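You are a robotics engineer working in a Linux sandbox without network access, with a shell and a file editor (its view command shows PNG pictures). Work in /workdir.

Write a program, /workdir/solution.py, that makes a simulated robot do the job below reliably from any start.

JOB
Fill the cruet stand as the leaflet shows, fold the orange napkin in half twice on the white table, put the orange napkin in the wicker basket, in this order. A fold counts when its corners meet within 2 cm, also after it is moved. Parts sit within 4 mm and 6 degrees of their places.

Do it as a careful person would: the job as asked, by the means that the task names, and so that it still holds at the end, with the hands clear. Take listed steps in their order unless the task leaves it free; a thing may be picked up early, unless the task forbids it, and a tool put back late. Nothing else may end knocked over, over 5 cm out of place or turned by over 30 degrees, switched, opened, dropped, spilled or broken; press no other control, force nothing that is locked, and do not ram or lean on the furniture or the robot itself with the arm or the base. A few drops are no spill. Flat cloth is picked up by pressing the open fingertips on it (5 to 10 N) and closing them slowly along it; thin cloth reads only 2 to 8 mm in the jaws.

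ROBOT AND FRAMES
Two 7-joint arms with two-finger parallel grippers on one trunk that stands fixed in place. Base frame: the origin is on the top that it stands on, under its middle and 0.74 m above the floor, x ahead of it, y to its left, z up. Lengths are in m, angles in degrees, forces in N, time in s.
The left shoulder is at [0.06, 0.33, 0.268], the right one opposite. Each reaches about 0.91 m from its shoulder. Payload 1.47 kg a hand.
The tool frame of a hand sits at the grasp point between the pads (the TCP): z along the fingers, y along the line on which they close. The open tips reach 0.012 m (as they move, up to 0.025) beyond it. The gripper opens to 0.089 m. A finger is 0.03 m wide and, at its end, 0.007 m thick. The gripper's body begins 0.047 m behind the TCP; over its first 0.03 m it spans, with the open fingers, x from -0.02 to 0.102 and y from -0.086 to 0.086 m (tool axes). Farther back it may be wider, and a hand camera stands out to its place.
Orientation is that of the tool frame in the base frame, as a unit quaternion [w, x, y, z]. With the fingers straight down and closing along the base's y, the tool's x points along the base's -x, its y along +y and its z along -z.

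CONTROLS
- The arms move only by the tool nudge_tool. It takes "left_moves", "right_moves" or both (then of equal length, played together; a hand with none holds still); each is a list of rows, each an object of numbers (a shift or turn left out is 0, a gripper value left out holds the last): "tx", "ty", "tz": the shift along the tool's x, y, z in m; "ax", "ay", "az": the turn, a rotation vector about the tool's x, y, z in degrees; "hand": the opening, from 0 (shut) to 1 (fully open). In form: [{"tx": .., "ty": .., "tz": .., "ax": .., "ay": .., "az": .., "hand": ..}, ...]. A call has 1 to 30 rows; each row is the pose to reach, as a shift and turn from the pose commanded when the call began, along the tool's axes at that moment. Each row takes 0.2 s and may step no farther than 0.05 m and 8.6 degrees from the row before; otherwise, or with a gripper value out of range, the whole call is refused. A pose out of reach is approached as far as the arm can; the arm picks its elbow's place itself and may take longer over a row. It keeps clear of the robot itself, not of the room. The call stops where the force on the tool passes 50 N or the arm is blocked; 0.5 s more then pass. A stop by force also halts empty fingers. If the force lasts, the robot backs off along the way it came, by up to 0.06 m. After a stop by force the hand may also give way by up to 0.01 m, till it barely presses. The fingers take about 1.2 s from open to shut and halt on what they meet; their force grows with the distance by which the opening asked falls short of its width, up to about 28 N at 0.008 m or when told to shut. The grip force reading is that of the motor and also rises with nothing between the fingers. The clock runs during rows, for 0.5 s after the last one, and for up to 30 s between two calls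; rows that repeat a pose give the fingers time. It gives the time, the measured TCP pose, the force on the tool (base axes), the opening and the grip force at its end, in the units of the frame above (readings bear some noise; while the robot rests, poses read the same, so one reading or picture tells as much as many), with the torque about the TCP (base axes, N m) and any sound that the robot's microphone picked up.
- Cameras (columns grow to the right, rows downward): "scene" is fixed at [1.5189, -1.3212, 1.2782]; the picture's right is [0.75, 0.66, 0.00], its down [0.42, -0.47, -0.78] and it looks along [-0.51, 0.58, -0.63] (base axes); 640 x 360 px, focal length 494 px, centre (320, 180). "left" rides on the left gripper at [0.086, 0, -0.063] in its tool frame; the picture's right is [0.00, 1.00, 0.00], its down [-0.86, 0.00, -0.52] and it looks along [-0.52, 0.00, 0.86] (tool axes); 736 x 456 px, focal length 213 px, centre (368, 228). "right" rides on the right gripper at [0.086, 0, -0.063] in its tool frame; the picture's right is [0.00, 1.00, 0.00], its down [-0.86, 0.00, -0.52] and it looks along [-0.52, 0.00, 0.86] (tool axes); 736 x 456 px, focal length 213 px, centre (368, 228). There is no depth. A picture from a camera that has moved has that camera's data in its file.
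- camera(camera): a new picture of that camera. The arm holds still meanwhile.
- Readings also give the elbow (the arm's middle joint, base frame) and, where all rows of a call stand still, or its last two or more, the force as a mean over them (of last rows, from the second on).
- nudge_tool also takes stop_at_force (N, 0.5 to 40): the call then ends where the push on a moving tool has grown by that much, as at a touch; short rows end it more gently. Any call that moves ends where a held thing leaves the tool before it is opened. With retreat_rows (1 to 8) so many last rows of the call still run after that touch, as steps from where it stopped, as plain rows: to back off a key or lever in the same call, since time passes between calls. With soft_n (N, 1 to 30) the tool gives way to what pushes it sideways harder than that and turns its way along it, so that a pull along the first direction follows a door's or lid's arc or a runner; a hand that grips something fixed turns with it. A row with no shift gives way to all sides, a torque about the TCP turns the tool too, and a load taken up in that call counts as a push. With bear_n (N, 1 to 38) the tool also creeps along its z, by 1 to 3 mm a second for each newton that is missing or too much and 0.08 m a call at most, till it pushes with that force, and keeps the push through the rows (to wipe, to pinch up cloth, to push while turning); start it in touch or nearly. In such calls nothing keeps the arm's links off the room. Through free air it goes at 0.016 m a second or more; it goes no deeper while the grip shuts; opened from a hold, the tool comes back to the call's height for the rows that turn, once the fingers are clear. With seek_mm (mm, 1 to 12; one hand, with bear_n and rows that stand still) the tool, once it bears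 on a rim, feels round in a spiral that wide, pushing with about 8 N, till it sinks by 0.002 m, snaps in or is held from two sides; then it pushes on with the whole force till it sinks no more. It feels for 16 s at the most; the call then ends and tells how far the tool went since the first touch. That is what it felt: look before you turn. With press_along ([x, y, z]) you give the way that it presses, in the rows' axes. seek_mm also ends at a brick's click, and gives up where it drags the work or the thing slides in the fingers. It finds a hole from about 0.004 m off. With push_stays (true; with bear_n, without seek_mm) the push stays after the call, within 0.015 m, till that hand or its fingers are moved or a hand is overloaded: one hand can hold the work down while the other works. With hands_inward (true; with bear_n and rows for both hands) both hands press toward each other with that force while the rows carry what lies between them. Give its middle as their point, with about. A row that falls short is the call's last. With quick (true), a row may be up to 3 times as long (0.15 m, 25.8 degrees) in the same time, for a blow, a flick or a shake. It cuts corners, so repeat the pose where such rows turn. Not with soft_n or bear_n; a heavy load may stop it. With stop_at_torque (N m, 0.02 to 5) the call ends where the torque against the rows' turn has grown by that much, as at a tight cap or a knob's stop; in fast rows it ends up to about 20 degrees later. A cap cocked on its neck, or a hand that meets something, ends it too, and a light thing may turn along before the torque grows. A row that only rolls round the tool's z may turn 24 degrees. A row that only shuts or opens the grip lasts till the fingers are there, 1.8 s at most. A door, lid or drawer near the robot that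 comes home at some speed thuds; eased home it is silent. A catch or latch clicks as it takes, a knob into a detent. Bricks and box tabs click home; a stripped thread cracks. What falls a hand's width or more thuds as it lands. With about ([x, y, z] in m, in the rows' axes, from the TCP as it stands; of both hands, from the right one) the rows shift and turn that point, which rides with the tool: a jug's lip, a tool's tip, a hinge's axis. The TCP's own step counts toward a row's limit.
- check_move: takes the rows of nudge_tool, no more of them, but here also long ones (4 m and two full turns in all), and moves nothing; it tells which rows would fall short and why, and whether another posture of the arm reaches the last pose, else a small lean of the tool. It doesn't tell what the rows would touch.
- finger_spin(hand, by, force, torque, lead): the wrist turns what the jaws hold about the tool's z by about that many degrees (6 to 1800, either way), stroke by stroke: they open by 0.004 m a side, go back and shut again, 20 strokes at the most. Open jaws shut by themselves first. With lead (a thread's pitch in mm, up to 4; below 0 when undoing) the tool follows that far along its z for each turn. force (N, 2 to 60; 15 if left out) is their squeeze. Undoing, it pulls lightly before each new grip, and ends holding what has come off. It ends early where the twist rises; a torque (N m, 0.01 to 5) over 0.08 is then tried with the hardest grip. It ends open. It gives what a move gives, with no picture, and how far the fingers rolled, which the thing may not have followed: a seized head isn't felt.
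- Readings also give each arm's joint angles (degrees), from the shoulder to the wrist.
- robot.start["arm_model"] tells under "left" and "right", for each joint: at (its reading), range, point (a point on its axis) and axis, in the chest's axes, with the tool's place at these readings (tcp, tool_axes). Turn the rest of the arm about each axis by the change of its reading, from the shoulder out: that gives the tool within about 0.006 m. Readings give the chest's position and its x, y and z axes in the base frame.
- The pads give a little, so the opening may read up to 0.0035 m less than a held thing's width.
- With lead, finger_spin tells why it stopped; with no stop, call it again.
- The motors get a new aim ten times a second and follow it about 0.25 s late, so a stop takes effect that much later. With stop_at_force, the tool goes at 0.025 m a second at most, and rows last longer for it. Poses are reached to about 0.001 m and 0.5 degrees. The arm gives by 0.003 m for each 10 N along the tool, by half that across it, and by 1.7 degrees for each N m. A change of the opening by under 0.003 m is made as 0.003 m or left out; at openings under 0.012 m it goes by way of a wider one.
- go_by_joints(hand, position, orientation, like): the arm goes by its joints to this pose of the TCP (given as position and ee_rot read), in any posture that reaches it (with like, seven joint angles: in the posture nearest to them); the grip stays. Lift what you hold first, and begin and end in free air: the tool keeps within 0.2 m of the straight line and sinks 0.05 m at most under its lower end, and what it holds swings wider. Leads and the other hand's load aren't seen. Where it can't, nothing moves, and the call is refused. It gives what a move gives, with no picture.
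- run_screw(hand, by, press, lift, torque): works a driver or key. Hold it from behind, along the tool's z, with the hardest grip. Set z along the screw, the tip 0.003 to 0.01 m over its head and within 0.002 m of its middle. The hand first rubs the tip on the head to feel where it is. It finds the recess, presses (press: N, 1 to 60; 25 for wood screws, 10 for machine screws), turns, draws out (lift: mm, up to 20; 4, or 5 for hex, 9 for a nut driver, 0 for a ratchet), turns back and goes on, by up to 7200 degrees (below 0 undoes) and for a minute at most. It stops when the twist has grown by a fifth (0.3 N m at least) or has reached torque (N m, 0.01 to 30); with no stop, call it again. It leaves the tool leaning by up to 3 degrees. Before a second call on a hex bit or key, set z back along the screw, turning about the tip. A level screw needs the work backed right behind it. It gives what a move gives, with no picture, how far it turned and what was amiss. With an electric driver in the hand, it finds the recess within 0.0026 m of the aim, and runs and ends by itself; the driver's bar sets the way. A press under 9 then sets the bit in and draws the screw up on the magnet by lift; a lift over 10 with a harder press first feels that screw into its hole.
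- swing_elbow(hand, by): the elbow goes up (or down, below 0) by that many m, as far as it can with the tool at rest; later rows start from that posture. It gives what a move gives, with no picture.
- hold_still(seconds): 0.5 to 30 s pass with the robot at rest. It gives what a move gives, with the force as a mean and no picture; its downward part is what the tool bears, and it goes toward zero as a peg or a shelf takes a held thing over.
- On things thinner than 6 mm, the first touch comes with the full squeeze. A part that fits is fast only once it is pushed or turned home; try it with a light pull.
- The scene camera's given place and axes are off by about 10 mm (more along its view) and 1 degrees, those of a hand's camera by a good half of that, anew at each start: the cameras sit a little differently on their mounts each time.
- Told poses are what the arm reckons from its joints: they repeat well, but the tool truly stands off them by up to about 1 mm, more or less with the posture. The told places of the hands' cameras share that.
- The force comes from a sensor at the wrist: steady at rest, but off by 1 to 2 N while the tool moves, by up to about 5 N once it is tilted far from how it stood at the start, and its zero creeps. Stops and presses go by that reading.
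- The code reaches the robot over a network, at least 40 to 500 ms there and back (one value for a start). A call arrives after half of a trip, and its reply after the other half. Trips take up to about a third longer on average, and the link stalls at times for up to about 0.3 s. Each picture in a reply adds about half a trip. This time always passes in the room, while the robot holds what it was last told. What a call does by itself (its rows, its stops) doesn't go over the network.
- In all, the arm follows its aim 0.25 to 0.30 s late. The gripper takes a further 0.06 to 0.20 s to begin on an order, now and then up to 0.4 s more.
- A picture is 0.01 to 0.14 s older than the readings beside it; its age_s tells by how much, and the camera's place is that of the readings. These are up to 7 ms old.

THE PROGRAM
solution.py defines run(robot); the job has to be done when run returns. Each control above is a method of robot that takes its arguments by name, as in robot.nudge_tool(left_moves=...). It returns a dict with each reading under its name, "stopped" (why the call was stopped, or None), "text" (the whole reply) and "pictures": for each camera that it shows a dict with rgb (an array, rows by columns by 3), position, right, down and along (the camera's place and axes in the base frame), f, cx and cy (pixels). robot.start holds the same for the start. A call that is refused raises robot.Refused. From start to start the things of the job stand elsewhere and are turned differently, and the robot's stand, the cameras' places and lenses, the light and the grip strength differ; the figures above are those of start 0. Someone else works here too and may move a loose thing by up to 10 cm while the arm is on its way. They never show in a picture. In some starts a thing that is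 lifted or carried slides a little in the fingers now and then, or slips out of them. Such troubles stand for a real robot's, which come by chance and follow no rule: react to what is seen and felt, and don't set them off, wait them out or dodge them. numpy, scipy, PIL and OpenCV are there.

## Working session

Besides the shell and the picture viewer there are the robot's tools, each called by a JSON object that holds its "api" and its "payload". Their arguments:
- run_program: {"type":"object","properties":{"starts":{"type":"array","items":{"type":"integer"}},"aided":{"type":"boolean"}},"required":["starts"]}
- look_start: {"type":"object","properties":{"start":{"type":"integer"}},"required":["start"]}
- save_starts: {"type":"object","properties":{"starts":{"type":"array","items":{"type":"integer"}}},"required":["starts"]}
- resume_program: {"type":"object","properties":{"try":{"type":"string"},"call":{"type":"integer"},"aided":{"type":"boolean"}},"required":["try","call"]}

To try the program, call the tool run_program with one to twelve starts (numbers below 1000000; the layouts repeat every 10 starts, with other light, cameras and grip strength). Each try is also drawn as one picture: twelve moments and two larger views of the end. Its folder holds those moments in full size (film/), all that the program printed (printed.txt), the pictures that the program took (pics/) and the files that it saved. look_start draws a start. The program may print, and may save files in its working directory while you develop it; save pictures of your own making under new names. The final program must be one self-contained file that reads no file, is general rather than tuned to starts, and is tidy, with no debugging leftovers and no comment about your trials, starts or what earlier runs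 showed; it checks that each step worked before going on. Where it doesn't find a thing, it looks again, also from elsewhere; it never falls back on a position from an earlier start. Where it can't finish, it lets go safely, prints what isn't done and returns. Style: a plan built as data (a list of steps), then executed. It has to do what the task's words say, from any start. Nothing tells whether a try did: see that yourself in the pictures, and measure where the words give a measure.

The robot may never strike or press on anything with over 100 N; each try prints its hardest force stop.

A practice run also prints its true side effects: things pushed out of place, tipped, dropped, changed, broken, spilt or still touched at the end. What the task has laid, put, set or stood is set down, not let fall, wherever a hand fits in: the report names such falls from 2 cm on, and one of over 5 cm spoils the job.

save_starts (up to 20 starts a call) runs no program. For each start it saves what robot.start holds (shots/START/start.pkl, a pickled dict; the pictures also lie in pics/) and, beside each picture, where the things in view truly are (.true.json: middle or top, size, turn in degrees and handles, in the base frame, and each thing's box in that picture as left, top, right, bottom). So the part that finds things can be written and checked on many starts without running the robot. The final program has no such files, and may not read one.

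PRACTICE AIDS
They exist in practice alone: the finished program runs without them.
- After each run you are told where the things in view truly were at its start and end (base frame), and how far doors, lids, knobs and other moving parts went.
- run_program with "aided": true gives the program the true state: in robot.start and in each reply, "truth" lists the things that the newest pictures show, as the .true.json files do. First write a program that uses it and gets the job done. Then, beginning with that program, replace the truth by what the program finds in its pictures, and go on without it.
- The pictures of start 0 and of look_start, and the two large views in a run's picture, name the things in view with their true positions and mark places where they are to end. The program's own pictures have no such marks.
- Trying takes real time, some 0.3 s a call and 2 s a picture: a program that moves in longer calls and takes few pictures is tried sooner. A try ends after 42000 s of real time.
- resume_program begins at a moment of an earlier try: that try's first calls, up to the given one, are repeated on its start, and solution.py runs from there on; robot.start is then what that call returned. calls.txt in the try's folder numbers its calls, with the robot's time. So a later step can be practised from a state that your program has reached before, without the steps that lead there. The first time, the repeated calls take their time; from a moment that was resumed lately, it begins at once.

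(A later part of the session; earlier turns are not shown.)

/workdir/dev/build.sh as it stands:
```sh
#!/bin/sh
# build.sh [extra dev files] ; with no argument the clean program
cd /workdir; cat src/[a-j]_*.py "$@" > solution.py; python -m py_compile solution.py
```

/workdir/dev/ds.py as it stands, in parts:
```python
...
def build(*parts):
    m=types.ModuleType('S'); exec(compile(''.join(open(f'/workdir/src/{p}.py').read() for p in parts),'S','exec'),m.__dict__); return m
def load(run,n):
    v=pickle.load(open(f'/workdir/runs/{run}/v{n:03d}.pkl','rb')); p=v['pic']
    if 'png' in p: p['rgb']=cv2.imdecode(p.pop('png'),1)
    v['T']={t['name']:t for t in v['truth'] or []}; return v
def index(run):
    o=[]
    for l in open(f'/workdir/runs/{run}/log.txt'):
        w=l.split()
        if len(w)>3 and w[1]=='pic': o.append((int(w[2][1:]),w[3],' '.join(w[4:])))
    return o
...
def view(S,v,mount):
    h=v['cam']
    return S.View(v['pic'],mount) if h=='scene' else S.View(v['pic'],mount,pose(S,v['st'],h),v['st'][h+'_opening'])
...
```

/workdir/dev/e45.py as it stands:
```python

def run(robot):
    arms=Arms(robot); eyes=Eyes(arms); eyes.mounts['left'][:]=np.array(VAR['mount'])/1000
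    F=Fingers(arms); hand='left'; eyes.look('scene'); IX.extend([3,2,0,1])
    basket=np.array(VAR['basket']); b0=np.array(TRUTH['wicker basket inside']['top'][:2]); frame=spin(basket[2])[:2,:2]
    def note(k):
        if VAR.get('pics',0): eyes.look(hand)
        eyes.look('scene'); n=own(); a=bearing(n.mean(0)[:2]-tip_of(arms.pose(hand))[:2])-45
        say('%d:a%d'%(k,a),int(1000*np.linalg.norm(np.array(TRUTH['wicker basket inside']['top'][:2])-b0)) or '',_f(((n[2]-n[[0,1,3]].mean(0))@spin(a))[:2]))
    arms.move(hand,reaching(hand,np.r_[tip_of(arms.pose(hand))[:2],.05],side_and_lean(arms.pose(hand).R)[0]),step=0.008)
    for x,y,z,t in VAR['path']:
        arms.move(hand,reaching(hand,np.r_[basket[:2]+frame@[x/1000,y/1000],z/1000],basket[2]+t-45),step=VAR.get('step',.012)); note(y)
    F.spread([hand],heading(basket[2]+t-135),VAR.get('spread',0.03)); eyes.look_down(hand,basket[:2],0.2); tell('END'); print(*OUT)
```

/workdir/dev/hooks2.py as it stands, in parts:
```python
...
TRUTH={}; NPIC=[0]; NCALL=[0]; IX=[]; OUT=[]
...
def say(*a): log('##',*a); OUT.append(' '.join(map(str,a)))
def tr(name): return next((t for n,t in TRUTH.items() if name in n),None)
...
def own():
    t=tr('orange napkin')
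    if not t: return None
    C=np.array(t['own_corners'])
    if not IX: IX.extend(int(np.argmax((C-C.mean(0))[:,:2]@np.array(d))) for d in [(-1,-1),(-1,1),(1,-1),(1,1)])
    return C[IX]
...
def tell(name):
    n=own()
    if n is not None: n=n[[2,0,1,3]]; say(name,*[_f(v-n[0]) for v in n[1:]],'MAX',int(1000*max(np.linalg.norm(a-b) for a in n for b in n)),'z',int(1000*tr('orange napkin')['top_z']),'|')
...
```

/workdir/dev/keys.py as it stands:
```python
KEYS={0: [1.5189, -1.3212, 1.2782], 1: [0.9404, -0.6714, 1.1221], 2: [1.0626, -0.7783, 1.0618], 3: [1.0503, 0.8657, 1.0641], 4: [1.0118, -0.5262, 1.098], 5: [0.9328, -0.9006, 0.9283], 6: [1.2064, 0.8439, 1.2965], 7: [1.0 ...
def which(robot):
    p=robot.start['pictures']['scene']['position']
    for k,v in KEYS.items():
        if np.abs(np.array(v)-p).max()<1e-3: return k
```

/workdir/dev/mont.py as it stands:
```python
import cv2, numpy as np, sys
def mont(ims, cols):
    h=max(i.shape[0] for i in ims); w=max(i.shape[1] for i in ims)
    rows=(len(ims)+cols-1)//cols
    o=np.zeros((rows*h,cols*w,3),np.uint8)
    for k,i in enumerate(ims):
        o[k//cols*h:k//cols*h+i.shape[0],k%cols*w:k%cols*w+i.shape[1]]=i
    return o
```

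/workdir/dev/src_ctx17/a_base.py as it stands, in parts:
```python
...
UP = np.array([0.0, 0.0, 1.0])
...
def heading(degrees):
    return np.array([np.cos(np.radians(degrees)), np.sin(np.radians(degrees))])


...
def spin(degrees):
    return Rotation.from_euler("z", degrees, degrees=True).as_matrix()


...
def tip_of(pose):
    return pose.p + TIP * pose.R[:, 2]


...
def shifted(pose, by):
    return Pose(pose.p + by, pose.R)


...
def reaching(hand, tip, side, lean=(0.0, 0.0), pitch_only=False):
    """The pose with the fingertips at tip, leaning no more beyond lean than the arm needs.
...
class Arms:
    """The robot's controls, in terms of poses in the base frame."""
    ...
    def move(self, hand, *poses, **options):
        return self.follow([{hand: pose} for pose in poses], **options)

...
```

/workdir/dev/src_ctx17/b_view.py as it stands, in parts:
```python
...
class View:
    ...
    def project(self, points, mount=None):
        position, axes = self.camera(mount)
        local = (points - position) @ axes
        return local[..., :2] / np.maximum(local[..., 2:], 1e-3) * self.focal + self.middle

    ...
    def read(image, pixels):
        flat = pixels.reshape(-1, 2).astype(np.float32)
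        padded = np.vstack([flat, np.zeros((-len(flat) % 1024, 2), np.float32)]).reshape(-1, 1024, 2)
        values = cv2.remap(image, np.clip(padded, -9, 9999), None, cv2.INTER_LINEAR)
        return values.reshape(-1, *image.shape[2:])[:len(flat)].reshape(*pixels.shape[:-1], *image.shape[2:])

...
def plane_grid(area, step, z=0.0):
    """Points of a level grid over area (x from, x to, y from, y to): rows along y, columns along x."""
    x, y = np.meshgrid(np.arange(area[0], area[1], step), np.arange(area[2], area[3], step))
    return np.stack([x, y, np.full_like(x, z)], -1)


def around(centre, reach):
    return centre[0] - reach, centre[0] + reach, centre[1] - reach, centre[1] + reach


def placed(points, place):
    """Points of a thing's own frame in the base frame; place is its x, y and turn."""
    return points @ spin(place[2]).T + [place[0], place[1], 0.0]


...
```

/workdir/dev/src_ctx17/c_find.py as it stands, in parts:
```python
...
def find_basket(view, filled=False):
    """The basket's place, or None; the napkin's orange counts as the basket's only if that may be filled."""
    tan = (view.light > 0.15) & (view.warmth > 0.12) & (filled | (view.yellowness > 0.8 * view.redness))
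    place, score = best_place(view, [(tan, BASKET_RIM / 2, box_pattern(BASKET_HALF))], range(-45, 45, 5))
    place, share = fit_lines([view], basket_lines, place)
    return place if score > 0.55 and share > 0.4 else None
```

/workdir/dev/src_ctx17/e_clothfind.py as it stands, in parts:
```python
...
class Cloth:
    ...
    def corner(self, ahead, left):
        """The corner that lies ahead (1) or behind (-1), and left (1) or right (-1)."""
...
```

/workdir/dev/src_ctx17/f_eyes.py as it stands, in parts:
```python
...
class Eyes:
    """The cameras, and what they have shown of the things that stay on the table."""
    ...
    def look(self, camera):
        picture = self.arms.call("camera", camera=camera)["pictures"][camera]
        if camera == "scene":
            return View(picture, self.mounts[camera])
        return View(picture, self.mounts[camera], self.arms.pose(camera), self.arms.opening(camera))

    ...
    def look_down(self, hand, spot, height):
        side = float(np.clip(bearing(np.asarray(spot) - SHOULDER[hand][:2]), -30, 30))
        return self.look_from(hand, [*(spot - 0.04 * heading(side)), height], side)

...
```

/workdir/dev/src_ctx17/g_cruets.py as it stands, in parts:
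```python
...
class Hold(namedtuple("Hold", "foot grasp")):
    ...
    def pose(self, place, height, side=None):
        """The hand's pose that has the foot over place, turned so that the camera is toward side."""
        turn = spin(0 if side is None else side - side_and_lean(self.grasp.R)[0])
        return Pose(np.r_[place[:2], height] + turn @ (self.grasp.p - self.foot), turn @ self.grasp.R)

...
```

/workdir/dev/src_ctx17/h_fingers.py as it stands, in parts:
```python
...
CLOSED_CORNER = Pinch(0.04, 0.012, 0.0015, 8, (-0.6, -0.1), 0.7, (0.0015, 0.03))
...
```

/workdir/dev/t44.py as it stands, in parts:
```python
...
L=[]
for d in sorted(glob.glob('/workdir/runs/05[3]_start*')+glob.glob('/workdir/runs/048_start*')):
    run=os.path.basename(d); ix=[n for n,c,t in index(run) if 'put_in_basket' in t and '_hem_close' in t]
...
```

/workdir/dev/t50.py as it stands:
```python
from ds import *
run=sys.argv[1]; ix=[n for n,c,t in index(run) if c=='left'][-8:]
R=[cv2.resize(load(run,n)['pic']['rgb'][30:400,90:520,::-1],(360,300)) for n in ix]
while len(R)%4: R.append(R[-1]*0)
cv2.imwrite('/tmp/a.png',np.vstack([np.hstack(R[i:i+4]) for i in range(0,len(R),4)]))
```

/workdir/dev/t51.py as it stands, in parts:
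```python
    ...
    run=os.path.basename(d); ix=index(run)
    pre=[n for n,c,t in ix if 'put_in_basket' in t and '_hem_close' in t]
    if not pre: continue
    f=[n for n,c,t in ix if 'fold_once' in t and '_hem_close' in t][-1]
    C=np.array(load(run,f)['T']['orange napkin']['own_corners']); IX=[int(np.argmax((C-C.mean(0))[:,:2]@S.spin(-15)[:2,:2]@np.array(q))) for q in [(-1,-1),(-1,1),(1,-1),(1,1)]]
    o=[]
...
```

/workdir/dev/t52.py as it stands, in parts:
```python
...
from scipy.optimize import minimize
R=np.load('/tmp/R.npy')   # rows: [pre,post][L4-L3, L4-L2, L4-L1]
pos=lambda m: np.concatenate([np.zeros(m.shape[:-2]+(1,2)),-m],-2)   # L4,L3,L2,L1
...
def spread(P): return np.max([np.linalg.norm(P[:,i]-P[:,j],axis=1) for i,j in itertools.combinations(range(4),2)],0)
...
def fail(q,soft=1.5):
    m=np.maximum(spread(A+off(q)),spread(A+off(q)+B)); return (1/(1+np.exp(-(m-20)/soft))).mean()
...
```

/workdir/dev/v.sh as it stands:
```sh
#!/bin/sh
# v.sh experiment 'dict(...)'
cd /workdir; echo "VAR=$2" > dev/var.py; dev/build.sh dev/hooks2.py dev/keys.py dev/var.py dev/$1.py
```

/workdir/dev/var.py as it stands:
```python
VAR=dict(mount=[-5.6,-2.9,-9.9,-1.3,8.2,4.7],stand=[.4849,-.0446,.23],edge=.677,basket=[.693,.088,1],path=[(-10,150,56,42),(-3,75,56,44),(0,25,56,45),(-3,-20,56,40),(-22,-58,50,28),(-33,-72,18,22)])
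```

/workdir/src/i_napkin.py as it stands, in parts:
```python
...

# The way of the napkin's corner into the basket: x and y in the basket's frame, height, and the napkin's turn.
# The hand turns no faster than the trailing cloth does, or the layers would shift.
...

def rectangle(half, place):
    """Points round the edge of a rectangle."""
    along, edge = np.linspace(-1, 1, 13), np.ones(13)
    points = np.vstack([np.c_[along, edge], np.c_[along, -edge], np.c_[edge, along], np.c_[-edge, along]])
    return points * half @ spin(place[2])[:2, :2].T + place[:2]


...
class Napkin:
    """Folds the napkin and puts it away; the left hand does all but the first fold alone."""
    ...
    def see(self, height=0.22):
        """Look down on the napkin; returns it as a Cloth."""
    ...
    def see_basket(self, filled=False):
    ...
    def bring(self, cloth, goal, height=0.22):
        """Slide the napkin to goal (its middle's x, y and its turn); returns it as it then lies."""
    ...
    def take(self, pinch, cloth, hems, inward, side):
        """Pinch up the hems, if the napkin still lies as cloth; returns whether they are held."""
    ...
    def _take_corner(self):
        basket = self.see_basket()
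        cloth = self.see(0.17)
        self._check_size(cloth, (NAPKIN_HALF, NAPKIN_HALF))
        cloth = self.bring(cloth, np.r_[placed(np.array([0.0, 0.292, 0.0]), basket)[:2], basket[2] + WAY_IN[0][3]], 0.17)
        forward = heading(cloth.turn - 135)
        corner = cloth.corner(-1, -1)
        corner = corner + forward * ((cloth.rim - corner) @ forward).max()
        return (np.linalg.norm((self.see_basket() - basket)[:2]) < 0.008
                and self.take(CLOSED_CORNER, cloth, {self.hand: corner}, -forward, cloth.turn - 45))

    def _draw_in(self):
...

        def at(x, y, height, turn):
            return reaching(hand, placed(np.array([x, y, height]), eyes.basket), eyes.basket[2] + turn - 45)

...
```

```bash
cd /workdir; cd dev; cat >> t52.py <<'EOF'
for q in ([-5,3,7,-3,0],[-4,3,5,-3,0],[-6,3,8,-4,0],[-5,3,7,-3,-3],[-5,5,7,-3,2],[-3,2,4,-2,0]): print(q,round(fail(np.array(q,float),.1),3))
EOF
python t52.py | tail -6
```

```text
[-5, 3, 7, -3, 0] 0.077
[-4, 3, 5, -3, 0] 0.088
[-6, 3, 8, -4, 0] 0.07
[-5, 3, 7, -3, -3] 0.323
[-5, 5, 7, -3, 2] 0.053
[-3, 2, 4, -2, 0] 0.107
```

```bash
cd /workdir/dev; cat >> t52.py <<'EOF'
print('--')
for s in (-2,0,1,2,3,4):
    g=lambda q:np.array([q[0],q[1],q[2]+s,q[2]-s,s])
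    r=minimize(lambda q:fail(g(q)),np.zeros(3),method='Powell'); print(s,r.x.round(1),round(fail(g(r.x),.1),3))
EOF
python t52.py | sed -n '/--/,$p'
```

```text
--
-2 [ 1.1 -1.8  1.8] 0.257
0 [-1.9  1.7  2.7] 0.134
1 [-3.1  3.2  2.8] 0.095
2 [-4.2  4.7  2.6] 0.067
3 [-5.   5.9  2.4] 0.049
4 [-5.7  7.   2.4] 0.039
```

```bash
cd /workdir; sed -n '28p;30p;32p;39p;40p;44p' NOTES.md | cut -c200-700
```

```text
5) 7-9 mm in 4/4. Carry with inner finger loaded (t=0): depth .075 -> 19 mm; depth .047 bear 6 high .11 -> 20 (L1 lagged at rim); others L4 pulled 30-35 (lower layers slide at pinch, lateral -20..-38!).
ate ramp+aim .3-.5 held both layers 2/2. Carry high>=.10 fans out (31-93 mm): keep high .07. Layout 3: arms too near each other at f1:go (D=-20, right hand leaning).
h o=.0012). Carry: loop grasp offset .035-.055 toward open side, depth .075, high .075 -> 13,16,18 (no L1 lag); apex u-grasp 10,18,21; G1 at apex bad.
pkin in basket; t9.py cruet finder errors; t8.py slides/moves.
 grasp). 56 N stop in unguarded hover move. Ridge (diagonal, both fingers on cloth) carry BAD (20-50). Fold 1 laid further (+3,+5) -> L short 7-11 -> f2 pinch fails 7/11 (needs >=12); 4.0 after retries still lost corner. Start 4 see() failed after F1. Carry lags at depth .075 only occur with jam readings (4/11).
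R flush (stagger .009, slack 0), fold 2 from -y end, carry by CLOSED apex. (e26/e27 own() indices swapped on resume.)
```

```bash
cd /workdir; cat > dev/e46.py <<'EOF'

def run(robot):
    arms=Arms(robot); eyes=Eyes(arms); eyes.mounts['left'][:]=np.array(VAR['mount'])/1000; eyes.table_edge=VAR['edge']; eyes.stand=np.array(VAR['stand'])
    N=Napkin(arms,eyes); F=N.fingers; hand='left'; eyes.look(hand); eyes.look('scene'); IX.extend(VAR.get('ix',[3,2,0,1]))
    BK=lambda:np.array(TRUTH['wicker basket inside']['top'][:2])
    eyes.basket=np.array(VAR['basket']); b0=BK()
    N.middle=np.array(tr('orange napkin')['centre'][:2]); N.facing=VAR.get('facing',45)
    def note(k):
        eyes.look(hand); n=own()
        say(k,int(1000*np.linalg.norm(BK()-b0)) or '','m%d'%(1000*max(np.linalg.norm(a-b) for a in n for b in n)))
    cloth=N.see(.17); basket=N.see_basket(); frame=spin(basket[2])[:2,:2]
    cloth=N.bring(cloth,np.r_[basket[:2]+frame@[0,.26],basket[2]],.17); tell('S')
    forward=heading(cloth.turn-90); mid=(cloth.corner(-1,-1)+cloth.corner(1,-1))/2+heading(cloth.turn)*VAR.get('off',0)
    P=CLOSED_CORNER._replace(**VAR.get('pinch',{}))
    N.take(P,cloth,{hand:mid},-forward,cloth.turn); note('P')
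    grip=tip_of(arms.pose(hand))[:2]; x=((grip-basket[:2])@frame)[0]; H=VAR.get('H',56)
    arms.move(hand,reaching(hand,np.r_[grip,.05],cloth.turn),step=0.008)
    for y,z in [(150,H),(75,H),(20,H),(-30,H),(-55,48),(-65,18)]:
        arms.move(hand,reaching(hand,np.r_[basket[:2]+frame@[x,y/1000],z/1000],basket[2]),step=.012); note(y)
    F.spread([hand],heading(basket[2]-90),VAR.get('spread',0.03)); eyes.look_down(hand,basket[:2],0.2); tell('END'); print(*OUT)
EOF
dev/v.sh e46 "$(cat dev/b101))"
```

```text
(no output)
```

{"api": "resume_program", "payload": {"try": "057_start101", "call": 262, "aided": true}}

```text
start 101: the program ran to its end; ended at 529 s after 44 calls; force stops 0; side effects: none; picture: runs/076_start101/film.png
truly, at the start (base frame, m): cruet stand middle [0.485, -0.045, 0.082], turned 90.0 degrees; table oil bottle middle [0.684, -0.261, 0.068], turned 88.0 degrees; green sauce bottle middle [0.774, -0.265, 0.068], turned 88.0 degrees; table vinegar bottle middle [0.594, -0.257, 0.068], turned 88.0 degrees; table salt shaker middle [0.646, -0.334, 0.037], turned 88.0 degrees; table pepper shaker middle [0.786, -0.34, 0.037], turned 88.0 degrees; table paprika shaker middle [0.576, -0.331, 0.037], turned 88.0 degrees; toothpick holder middle [0.716, -0.337, 0.037], turned 88.0 degrees; orange napkin middle [0.612, 0.437, 0.0], its own corners [[0.8, 0.272, 0.001], [0.774, 0.615, 0.001], [0.433, 0.595, 0.001], [0.459, 0.253, 0.001]], 100% lying open; white table top [0.39, 0.075, 0.0], turned 90.0 degrees; wicker basket inside top [0.693, 0.088, 0.004], turned 91.0 degrees; cruet leaflet middle [0.27, -0.297, 0.133], turned 90.0 degrees
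truly, at the end (base frame, m): cruet stand middle [0.486, -0.045, 0.082], turned 90.0 degrees; table oil bottle middle [0.462, -0.116, 0.078], turned 81.0 degrees; green sauce bottle middle [0.461, -0.044, 0.078], turned 82.0 degrees; table vinegar bottle middle [0.462, 0.028, 0.078], turned 80.0 degrees; table salt shaker middle [0.527, -0.128, 0.047], turned 88.0 degrees; table pepper shaker middle [0.528, -0.073, 0.047], turned 81.0 degrees; table paprika shaker middle [0.527, -0.017, 0.047], turned 83.0 degrees; toothpick holder middle [0.528, 0.039, 0.047], turned 89.0 degrees; orange napkin middle [0.678, 0.085, 0.01], its own corners [[0.756, 0.166, 0.005], [0.725, 0.186, 0.005], [0.73, 0.187, 0.005], [0.727, 0.186, 0.006]], 26% lying open; white table top [0.39, 0.075, 0.0], turned 90.0 degrees; wicker basket inside top [0.693, 0.088, 0.004], turned 91.0 degrees; wicker basket middle [0.693, 0.088, 0.019], turned 91.0 degrees; cruet leaflet middle [0.27, -0.297, 0.133], turned 90.0 degrees; brown cruet tray middle [0.682, -0.294, 0.006], turned 88.0 degrees
S (-1,6) (3,-1) (-4,2) MAX 8 z 30 | o 3.5  P  m8 150  m10 75  m35 20  m42 -30  m40 -55  m40 -65  m37 END (-29,20) (-26,21) (-31,20) MAX 36 z 47 |
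```

```bash
cd /workdir/dev; python t50.py 076_start101
```

```text
(no output)
```

View /tmp/a.png

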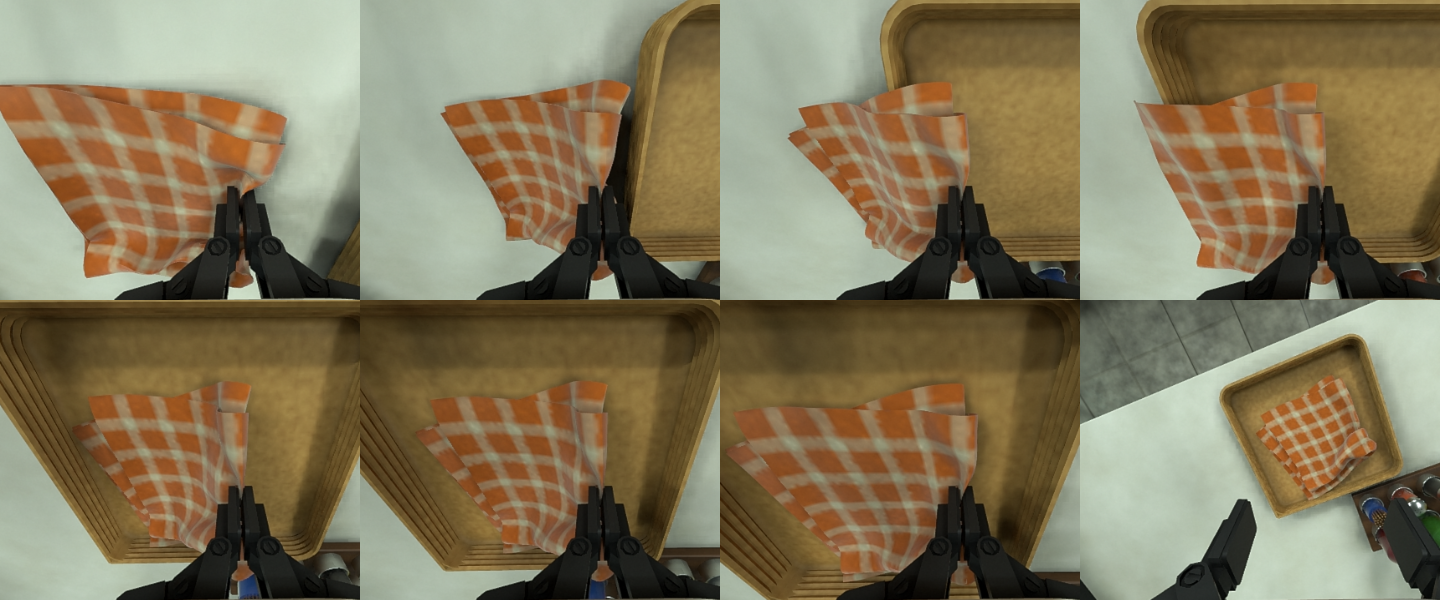

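```bash
cd /workdir/dev; cat > t53.py <<'EOF'
from ds import *
import os,re
S=build('a_base','b_view'); L=[]
R=np.load('/tmp/R.npy'); k=0; items=[]
for d in sorted(glob.glob('/workdir/runs/048_start*'))+sorted(glob.glob('/workdir/runs/053_start*')):
    run=os.path.basename(d); ix=index(run)
    pre=[n for n,c,t in ix if 'put_in_basket' in t and '_hem_close' in t]
    if not pre: continue
    sh=(R[k,1]-R[k,0])[1:].mean(0); k+=1
    v=load(run,[n for n,c,t in ix if t.startswith('fold_again/see')][-1]); V=view(S,v,v['mount']); T=v['T']['orange napkin']
    g=S.plane_grid(S.around(np.mean(T['own_corners'],0)[:2]-.085,.11),.001,.008).transpose(1,0,2)[::-1,::-1]
    im=np.clip(V.read(V.tone,V.project(g))*230,0,255).astype(np.uint8)[:220,:220,::-1].copy()
    cv2.putText(im,'%s (%d,%d)'%(run[1:3]+'/'+run[9:],*sh),(2,216),0,.5,(255,0,0),2); items.append((np.linalg.norm(sh),im))
L=[im for _,im in sorted(items,key=lambda a:a[0])]
while len(L)%7: L.append(L[-1]*0)
cv2.imwrite('/tmp/a.png',np.vstack([np.hstack(L[i:i+7]) for i in range(0,len(L),7)]))
EOF
python t53.py
```

```text
(no output)
```

View /tmp/a.png

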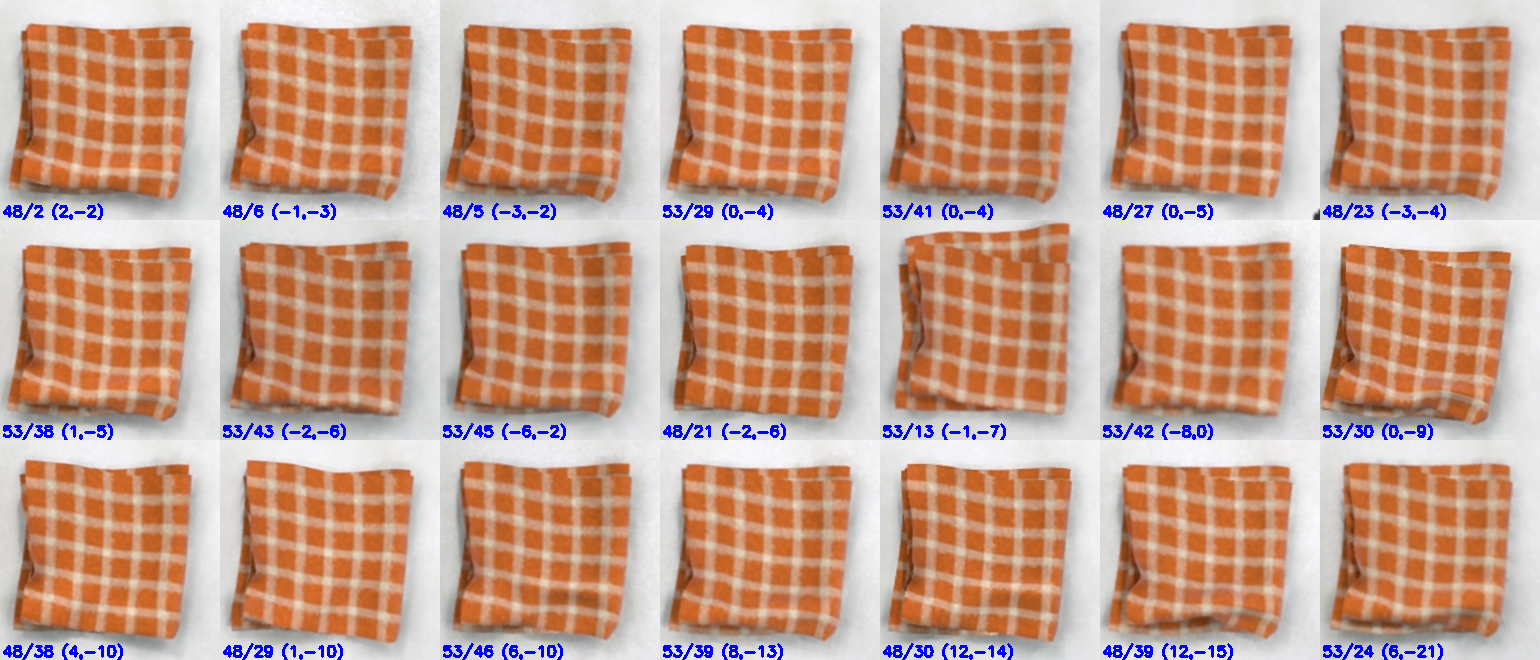

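```bash
cd /workdir; sed -i "s/basket\[2\]+t-45),step=VAR.get('step',.012)); note(y)/basket[2]+t-45,np.array(VAR.get('lean',(0,0)))*(z>30)),step=VAR.get('step',.012)); note(y)/" dev/e45.py; dev/v.sh e45 "$(cat dev/b101),lean=(-18,0),path=[(10,149,56,41),(25,73,56,41),(20,25,56,41),(5,-20,56,35),(-22,-58,50,25),(-33,-72,18,20)])"
```

```text
(no output)
```

{"api": "resume_program", "payload": {"try": "073_start101", "call": 282, "aided": true}}

```text
start 101: the program ran to its end; ended at 518 s after 18 calls; force stops 0; side effects: none; picture: runs/077_start101/film.png
truly, at the start (base frame, m): cruet stand middle [0.485, -0.045, 0.082], turned 90.0 degrees; table oil bottle middle [0.684, -0.261, 0.068], turned 88.0 degrees; green sauce bottle middle [0.774, -0.265, 0.068], turned 88.0 degrees; table vinegar bottle middle [0.594, -0.257, 0.068], turned 88.0 degrees; table salt shaker middle [0.646, -0.334, 0.037], turned 88.0 degrees; table pepper shaker middle [0.786, -0.34, 0.037], turned 88.0 degrees; table paprika shaker middle [0.576, -0.331, 0.037], turned 88.0 degrees; toothpick holder middle [0.716, -0.337, 0.037], turned 88.0 degrees; orange napkin middle [0.612, 0.437, 0.0], its own corners [[0.8, 0.272, 0.001], [0.774, 0.615, 0.001], [0.433, 0.595, 0.001], [0.459, 0.253, 0.001]], 100% lying open; white table top [0.39, 0.075, 0.0], turned 90.0 degrees; wicker basket inside top [0.693, 0.088, 0.004], turned 91.0 degrees; cruet leaflet middle [0.27, -0.297, 0.133], turned 90.0 degrees
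truly, at the end (base frame, m): cruet stand middle [0.486, -0.045, 0.082], turned 90.0 degrees; table oil bottle middle [0.462, -0.116, 0.078], turned 81.0 degrees; green sauce bottle middle [0.461, -0.044, 0.078], turned 82.0 degrees; table vinegar bottle middle [0.462, 0.028, 0.078], turned 80.0 degrees; table salt shaker middle [0.527, -0.128, 0.047], turned 88.0 degrees; table pepper shaker middle [0.528, -0.073, 0.047], turned 81.0 degrees; table paprika shaker middle [0.527, -0.017, 0.047], turned 83.0 degrees; toothpick holder middle [0.528, 0.039, 0.047], turned 89.0 degrees; orange napkin middle [0.706, 0.062, 0.009], its own corners [[0.785, 0.145, 0.006], [0.771, 0.151, 0.005], [0.776, 0.152, 0.006], [0.77, 0.153, 0.006]], 26% lying open; white table top [0.39, 0.075, 0.0], turned 90.0 degrees; wicker basket inside top [0.693, 0.087, 0.004], turned 91.0 degrees; wicker basket middle [0.693, 0.087, 0.019], turned 91.0 degrees; cruet leaflet middle [0.27, -0.297, 0.133], turned 90.0 degrees; brown cruet tray middle [0.682, -0.294, 0.006], turned 88.0 degrees
149:a24  (4,-3) 73:a25  (4,-5) 25:a22  (9,-3) -20:a16  (9,-3) -58:a4  (8,-4) -72:a5  (9,-4) END (-15,8) (-9,7) (-14,6) MAX 17 z 32 |
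```

```bash
cd /workdir; dev/v.sh e45 "$(cat dev/b101),pics=1,lean=(-25,0),path=[(0,149,56,48),(5,73,56,52),(3,25,56,52),(-8,-20,56,48),(-28,-55,50,40),(-42,-66,18,25)])"
```

```text
(no output)
```

{"api": "resume_program", "payload": {"try": "073_start101", "call": 282, "aided": true}}

```text
start 101: the program ran to its end; ended at 519 s after 24 calls; force stops 0; side effects: none; picture: runs/078_start101/film.png
truly, at the start (base frame, m): cruet stand middle [0.485, -0.045, 0.082], turned 90.0 degrees; table oil bottle middle [0.684, -0.261, 0.068], turned 88.0 degrees; green sauce bottle middle [0.774, -0.265, 0.068], turned 88.0 degrees; table vinegar bottle middle [0.594, -0.257, 0.068], turned 88.0 degrees; table salt shaker middle [0.646, -0.334, 0.037], turned 88.0 degrees; table pepper shaker middle [0.786, -0.34, 0.037], turned 88.0 degrees; table paprika shaker middle [0.576, -0.331, 0.037], turned 88.0 degrees; toothpick holder middle [0.716, -0.337, 0.037], turned 88.0 degrees; orange napkin middle [0.612, 0.437, 0.0], its own corners [[0.8, 0.272, 0.001], [0.774, 0.615, 0.001], [0.433, 0.595, 0.001], [0.459, 0.253, 0.001]], 100% lying open; white table top [0.39, 0.075, 0.0], turned 90.0 degrees; wicker basket inside top [0.693, 0.088, 0.004], turned 91.0 degrees; cruet leaflet middle [0.27, -0.297, 0.133], turned 90.0 degrees
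truly, at the end (base frame, m): cruet stand middle [0.486, -0.045, 0.082], turned 90.0 degrees; table oil bottle middle [0.462, -0.116, 0.078], turned 81.0 degrees; green sauce bottle middle [0.461, -0.044, 0.078], turned 82.0 degrees; table vinegar bottle middle [0.462, 0.028, 0.078], turned 80.0 degrees; table salt shaker middle [0.527, -0.128, 0.047], turned 88.0 degrees; table pepper shaker middle [0.528, -0.073, 0.047], turned 81.0 degrees; table paprika shaker middle [0.527, -0.017, 0.047], turned 83.0 degrees; toothpick holder middle [0.528, 0.039, 0.047], turned 89.0 degrees; orange napkin middle [0.694, 0.073, 0.008], its own corners [[0.765, 0.164, 0.006], [0.753, 0.167, 0.005], [0.758, 0.167, 0.006], [0.754, 0.168, 0.007]], 26% lying open; white table top [0.39, 0.075, 0.0], turned 90.0 degrees; wicker basket inside top [0.693, 0.088, 0.004], turned 91.0 degrees; wicker basket middle [0.693, 0.088, 0.019], turned 91.0 degrees; cruet leaflet middle [0.27, -0.297, 0.133], turned 90.0 degrees; brown cruet tray middle [0.682, -0.294, 0.006], turned 88.0 degrees
149:a22  (5,-4) 73:a26  (6,-5) 25:a28  (9,-1) -20:a17  (13,-5) -55:a11  (11,-7) -66:a9  (9,-5) END (-11,4) (-7,3) (-12,3) MAX 12 z 32 |
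```

```bash
cd /workdir; cd dev; python t50.py 078_start101
```

```text
(no output)
```

View /tmp/a.png

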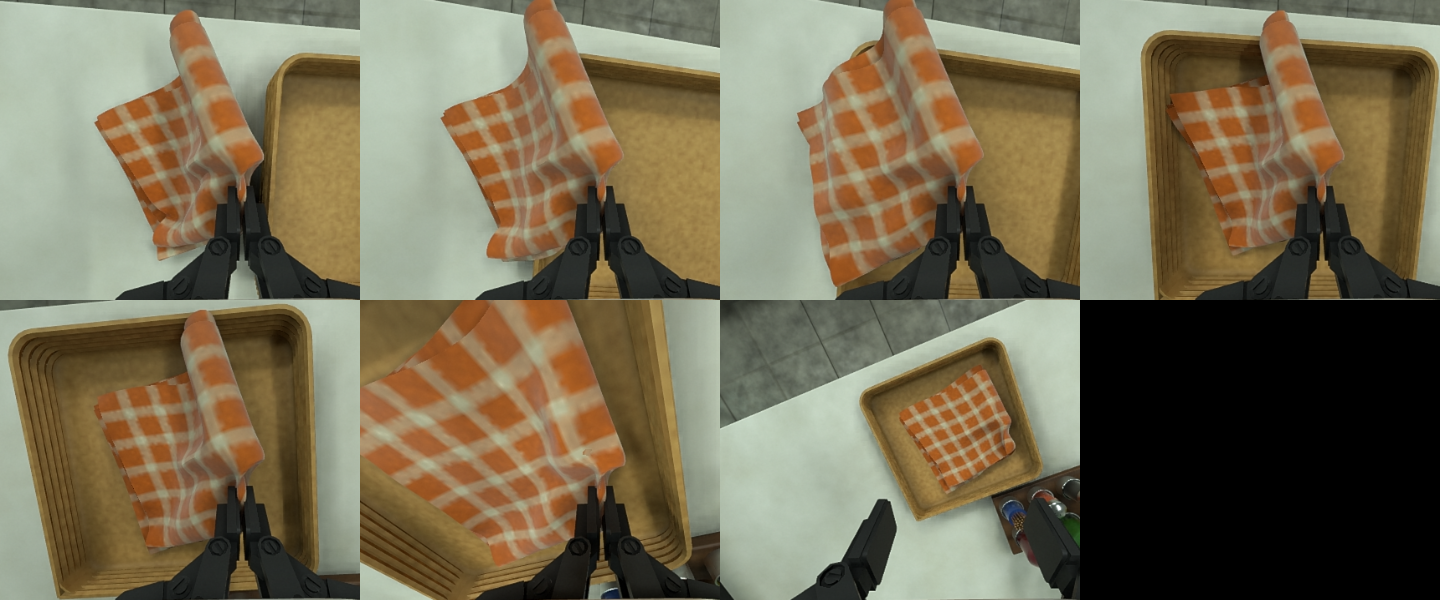

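```bash
cd /workdir; python - <<'EOF'
s=open('src/i_napkin.py').read()
a=s.index("# The way of the napkin's corner"); b=s.index("def rectangle")
s=s[:a]+'''# The way of the napkin's corner into the basket, in the basket's frame: x, y, height, the hand's side and its lean.
# The lean holds the stiff second crease clear of the rim, which would roll it and shift the layers.
WAY_IN = ((0.0, 0.165, 0.056, 2, 20), (0.002, 0.13, 0.058, 4, 25), (0.004, 0.097, 0.058, 6, 25),
          (0.005, 0.064, 0.056, 7, 25), (0.003, 0.025, 0.056, 7, 25), (-0.008, -0.02, 0.056, 3, 25),
          (-0.028, -0.055, 0.05, -5, 25), (-0.042, -0.066, 0.018, -20, 0))


'''+s[b:]
s=s.replace('''        cloth = self.bring(cloth, np.r_[placed(np.array([0.0, 0.292, 0.0]), basket)[:2], basket[2] + WAY_IN[0][3]], 0.17)
''','''        cloth = self.bring(cloth, np.r_[basket[:2] + 0.292 * heading(basket[2] + 90), basket[2] + 40], 0.17)
''')
a=s.index("        def at(x, y, height, turn):")
s=s[:a]+'''        def at(x, y, height, side, lean):
            turn = eyes.basket[2]
            return reaching(hand, placed(np.array([x, y, height]), eyes.basket), turn + side, -lean * heading(turn))

        before, more = find_basket(eyes.look("scene"), filled=True), 0.0
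        arms.move(hand, reaching(hand, np.r_[tip_of(arms.pose(hand))[:2], 0.05], self.facing - 45), step=0.008)
        for x, y, height, side, lean in WAY_IN[:-1]:
            arms.move(hand, at(x, y, height + more, side, lean), step=0.012)
            now = find_basket(eyes.look("scene"), filled=True)
            if before is not None and now is not None and np.linalg.norm((now - before)[:2]) > 0.012:
                eyes.basket, before, more = eyes.basket + now - before, now, min(more + 0.04, 0.12)
                arms.move(hand, shifted(arms.pose(hand), UP * 0.04), step=0.012)
        arms.move(hand, at(*WAY_IN[-1]), step=0.01)
        self.fingers.spread([hand], heading(eyes.basket[2] + WAY_IN[-1][3] - 90), 0.03)
'''
open('src/i_napkin.py','w').write(s)
EOF
awk 'length>120{print FILENAME": "FNR}' src/*.py; dev/v.sh e37 "$(cat dev/b101),steps=['put_in_basket'],facing=45)"
```

```text
(no output)
```

{"api": "resume_program", "payload": {"try": "057_start101", "call": 262, "aided": true}}

```text
start 101: the program ran to its end; ended at 525 s after 43 calls; force stops 0; side effects: none; picture: runs/079_start101/film.png
truly, at the start (base frame, m): cruet stand middle [0.485, -0.045, 0.082], turned 90.0 degrees; table oil bottle middle [0.684, -0.261, 0.068], turned 88.0 degrees; green sauce bottle middle [0.774, -0.265, 0.068], turned 88.0 degrees; table vinegar bottle middle [0.594, -0.257, 0.068], turned 88.0 degrees; table salt shaker middle [0.646, -0.334, 0.037], turned 88.0 degrees; table pepper shaker middle [0.786, -0.34, 0.037], turned 88.0 degrees; table paprika shaker middle [0.576, -0.331, 0.037], turned 88.0 degrees; toothpick holder middle [0.716, -0.337, 0.037], turned 88.0 degrees; orange napkin middle [0.612, 0.437, 0.0], its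 own corners [[0.8, 0.272, 0.001], [0.774, 0.615, 0.001], [0.433, 0.595, 0.001], [0.459, 0.253, 0.001]], 100% lying open; white table top [0.39, 0.075, 0.0], turned 90.0 degrees; wicker basket inside top [0.693, 0.088, 0.004], turned 91.0 degrees; cruet leaflet middle [0.27, -0.297, 0.133], turned 90.0 degrees
truly, at the end (base frame, m): cruet stand middle [0.486, -0.045, 0.082], turned 90.0 degrees; table oil bottle middle [0.462, -0.116, 0.078], turned 81.0 degrees; green sauce bottle middle [0.461, -0.044, 0.078], turned 82.0 degrees; table vinegar bottle middle [0.462, 0.028, 0.078], turned 80.0 degrees; table salt shaker middle [0.527, -0.128, 0.047], turned 88.0 degrees; table pepper shaker middle [0.528, -0.073, 0.047], turned 81.0 degrees; table paprika shaker middle [0.527, -0.017, 0.047], turned 83.0 degrees; toothpick holder middle [0.528, 0.039, 0.047], turned 89.0 degrees; orange napkin middle [0.698, 0.072, 0.009], its own corners [[0.775, 0.156, 0.007], [0.766, 0.161, 0.005], [0.771, 0.16, 0.007], [0.766, 0.161, 0.008]], 26% lying open; white table top [0.39, 0.075, 0.0], turned 90.0 degrees; wicker basket inside top [0.693, 0.088, 0.004], turned 91.0 degrees; wicker basket middle [0.693, 0.088, 0.019], turned 91.0 degrees; cruet leaflet middle [0.27, -0.297, 0.133], turned 90.0 degrees; brown cruet tray middle [0.682, -0.294, 0.006], turned 88.0 degrees
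o 4.8  BASKET (-9,5) (-4,4) (-9,5) MAX 10 z 36 |
```

```bash
cd /workdir; sed -i "s/,steps=\['fold_again'\]//" dev/b107; dev/v.sh e39 "$(cat dev/b107),steps=['fold_again','put_in_basket'],depths=[.041],mode='long')"
```

```text
(no output)
```

{"api": "resume_program", "payload": {"try": "057_start107", "call": 214, "aided": true}}

```text
start 107: the program ran to its end; ended at 505 s after 83 calls; force stops 0; side effects: none; picture: runs/080_start107/film.png
truly, at the start (base frame, m): cruet stand middle [0.485, -0.145, 0.082], turned 90.0 degrees; table oil bottle middle [0.654, -0.334, 0.068], turned 94.0 degrees; green sauce bottle middle [0.744, -0.328, 0.068], turned 94.0 degrees; table vinegar bottle middle [0.565, -0.341, 0.068], turned 94.0 degrees; table salt shaker middle [0.625, -0.412, 0.037], turned 94.0 degrees; table pepper shaker middle [0.764, -0.402, 0.037], turned 94.0 degrees; table paprika shaker middle [0.555, -0.416, 0.037], turned 94.0 degrees; toothpick holder middle [0.694, -0.407, 0.037], turned 94.0 degrees; orange napkin middle [0.653, 0.349, 0.0], its own corners [[0.836, 0.179, 0.001], [0.821, 0.522, 0.001], [0.479, 0.513, 0.001], [0.494, 0.17, 0.001]], 100% lying open; white table top [0.39, -0.025, 0.0], turned 90.0 degrees; wicker basket inside top [0.694, -0.009, 0.004], turned 88.0 degrees; cruet leaflet middle [0.227, -0.361, 0.133], turned 92.0 degrees
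truly, at the end (base frame, m): cruet stand middle [0.485, -0.144, 0.082], turned 90.0 degrees; table oil bottle middle [0.46, -0.216, 0.078], turned 95.0 degrees; green sauce bottle middle [0.461, -0.145, 0.078], turned 95.0 degrees; table vinegar bottle middle [0.461, -0.072, 0.078], turned 95.0 degrees; table salt shaker middle [0.527, -0.229, 0.047], turned 101.0 degrees; table pepper shaker middle [0.526, -0.173, 0.047], turned 99.0 degrees; table paprika shaker middle [0.527, -0.117, 0.047], turned 103.0 degrees; toothpick holder middle [0.528, -0.061, 0.047], turned 102.0 degrees; orange napkin middle [0.686, -0.007, 0.008], its own corners [[0.734, 0.091, 0.007], [0.735, 0.095, 0.005], [0.738, 0.095, 0.005], [0.735, 0.097, 0.006]], 26% lying open; white table top [0.39, -0.025, 0.0], turned 90.0 degrees; wicker basket inside top [0.694, -0.009, 0.004], turned 88.0 degrees; wicker basket middle [0.694, -0.009, 0.019], turned 88.0 degrees; brown cruet tray middle [0.657, -0.367, 0.006], turned 94.0 degrees; cruet leaflet middle [0.227, -0.361, 0.133], turned 92.0 degrees
truly, parts that move: burger press plunger slides from 0 (shut) to 85 (open) mm: -0 at the start, -0 to -0 on the way, -0 at the end; salad spinner basket turns from 0 (shut) to 360 (open) degrees: -0 at the start, -0 to -0 on the way, -0 at the end
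F1 R (0,6,8) L (6,-2) | o 4.0  F2 (2,4) (6,-3) (0,-1) MAX 8 z 37 | o 14.0  BASKET (1,6) (4,4) (1,4) MAX 6 z 38 |
```

```bash
cd /workdir; dev/v.sh e39 "$(cat dev/b107),steps=['fold_again','put_in_basket'],depths=[.0415],mode='long')"
```

```text
(no output)
```

{"api": "resume_program", "payload": {"try": "057_start107", "call": 214, "aided": true}}

```text
start 107: the program ran to its end; ended at 506 s after 82 calls; force stops 0; side effects: none; picture: runs/081_start107/film.png
truly, at the start (base frame, m): cruet stand middle [0.485, -0.145, 0.082], turned 90.0 degrees; table oil bottle middle [0.654, -0.334, 0.068], turned 94.0 degrees; green sauce bottle middle [0.744, -0.328, 0.068], turned 94.0 degrees; table vinegar bottle middle [0.565, -0.341, 0.068], turned 94.0 degrees; table salt shaker middle [0.625, -0.412, 0.037], turned 94.0 degrees; table pepper shaker middle [0.764, -0.402, 0.037], turned 94.0 degrees; table paprika shaker middle [0.555, -0.416, 0.037], turned 94.0 degrees; toothpick holder middle [0.694, -0.407, 0.037], turned 94.0 degrees; orange napkin middle [0.653, 0.349, 0.0], its own corners [[0.836, 0.179, 0.001], [0.821, 0.522, 0.001], [0.479, 0.513, 0.001], [0.494, 0.17, 0.001]], 100% lying open; white table top [0.39, -0.025, 0.0], turned 90.0 degrees; wicker basket inside top [0.694, -0.009, 0.004], turned 88.0 degrees; cruet leaflet middle [0.227, -0.361, 0.133], turned 92.0 degrees
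truly, at the end (base frame, m): cruet stand middle [0.485, -0.144, 0.082], turned 90.0 degrees; table oil bottle middle [0.46, -0.216, 0.078], turned 95.0 degrees; green sauce bottle middle [0.461, -0.145, 0.078], turned 95.0 degrees; table vinegar bottle middle [0.461, -0.072, 0.078], turned 95.0 degrees; table salt shaker middle [0.527, -0.229, 0.047], turned 101.0 degrees; table pepper shaker middle [0.526, -0.173, 0.047], turned 99.0 degrees; table paprika shaker middle [0.527, -0.117, 0.047], turned 103.0 degrees; toothpick holder middle [0.528, -0.061, 0.047], turned 102.0 degrees; orange napkin middle [0.684, -0.005, 0.009], its own corners [[0.742, 0.09, 0.007], [0.73, 0.099, 0.005], [0.734, 0.099, 0.006], [0.732, 0.096, 0.007]], 26% lying open; white table top [0.39, -0.025, 0.0], turned 90.0 degrees; wicker basket inside top [0.694, -0.009, 0.004], turned 88.0 degrees; wicker basket middle [0.694, -0.009, 0.019], turned 88.0 degrees; brown cruet tray middle [0.657, -0.367, 0.006], turned 94.0 degrees; cruet leaflet middle [0.227, -0.361, 0.133], turned 92.0 degrees
truly, parts that move: burger press plunger slides from 0 (shut) to 85 (open) mm: -0 at the start, -0 to -0 on the way, -0 at the end; salad spinner basket turns from 0 (shut) to 360 (open) degrees: -0 at the start, -0 to -0 on the way, -0 at the end
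F1 R (0,6,8) L (6,-2) | o 4.0  F2 (1,4) (4,-2) (-2,0) MAX 6 z 37 | o 12.8  BASKET (-10,6) (-8,9) (-12,9) MAX 15 z 37 |
```

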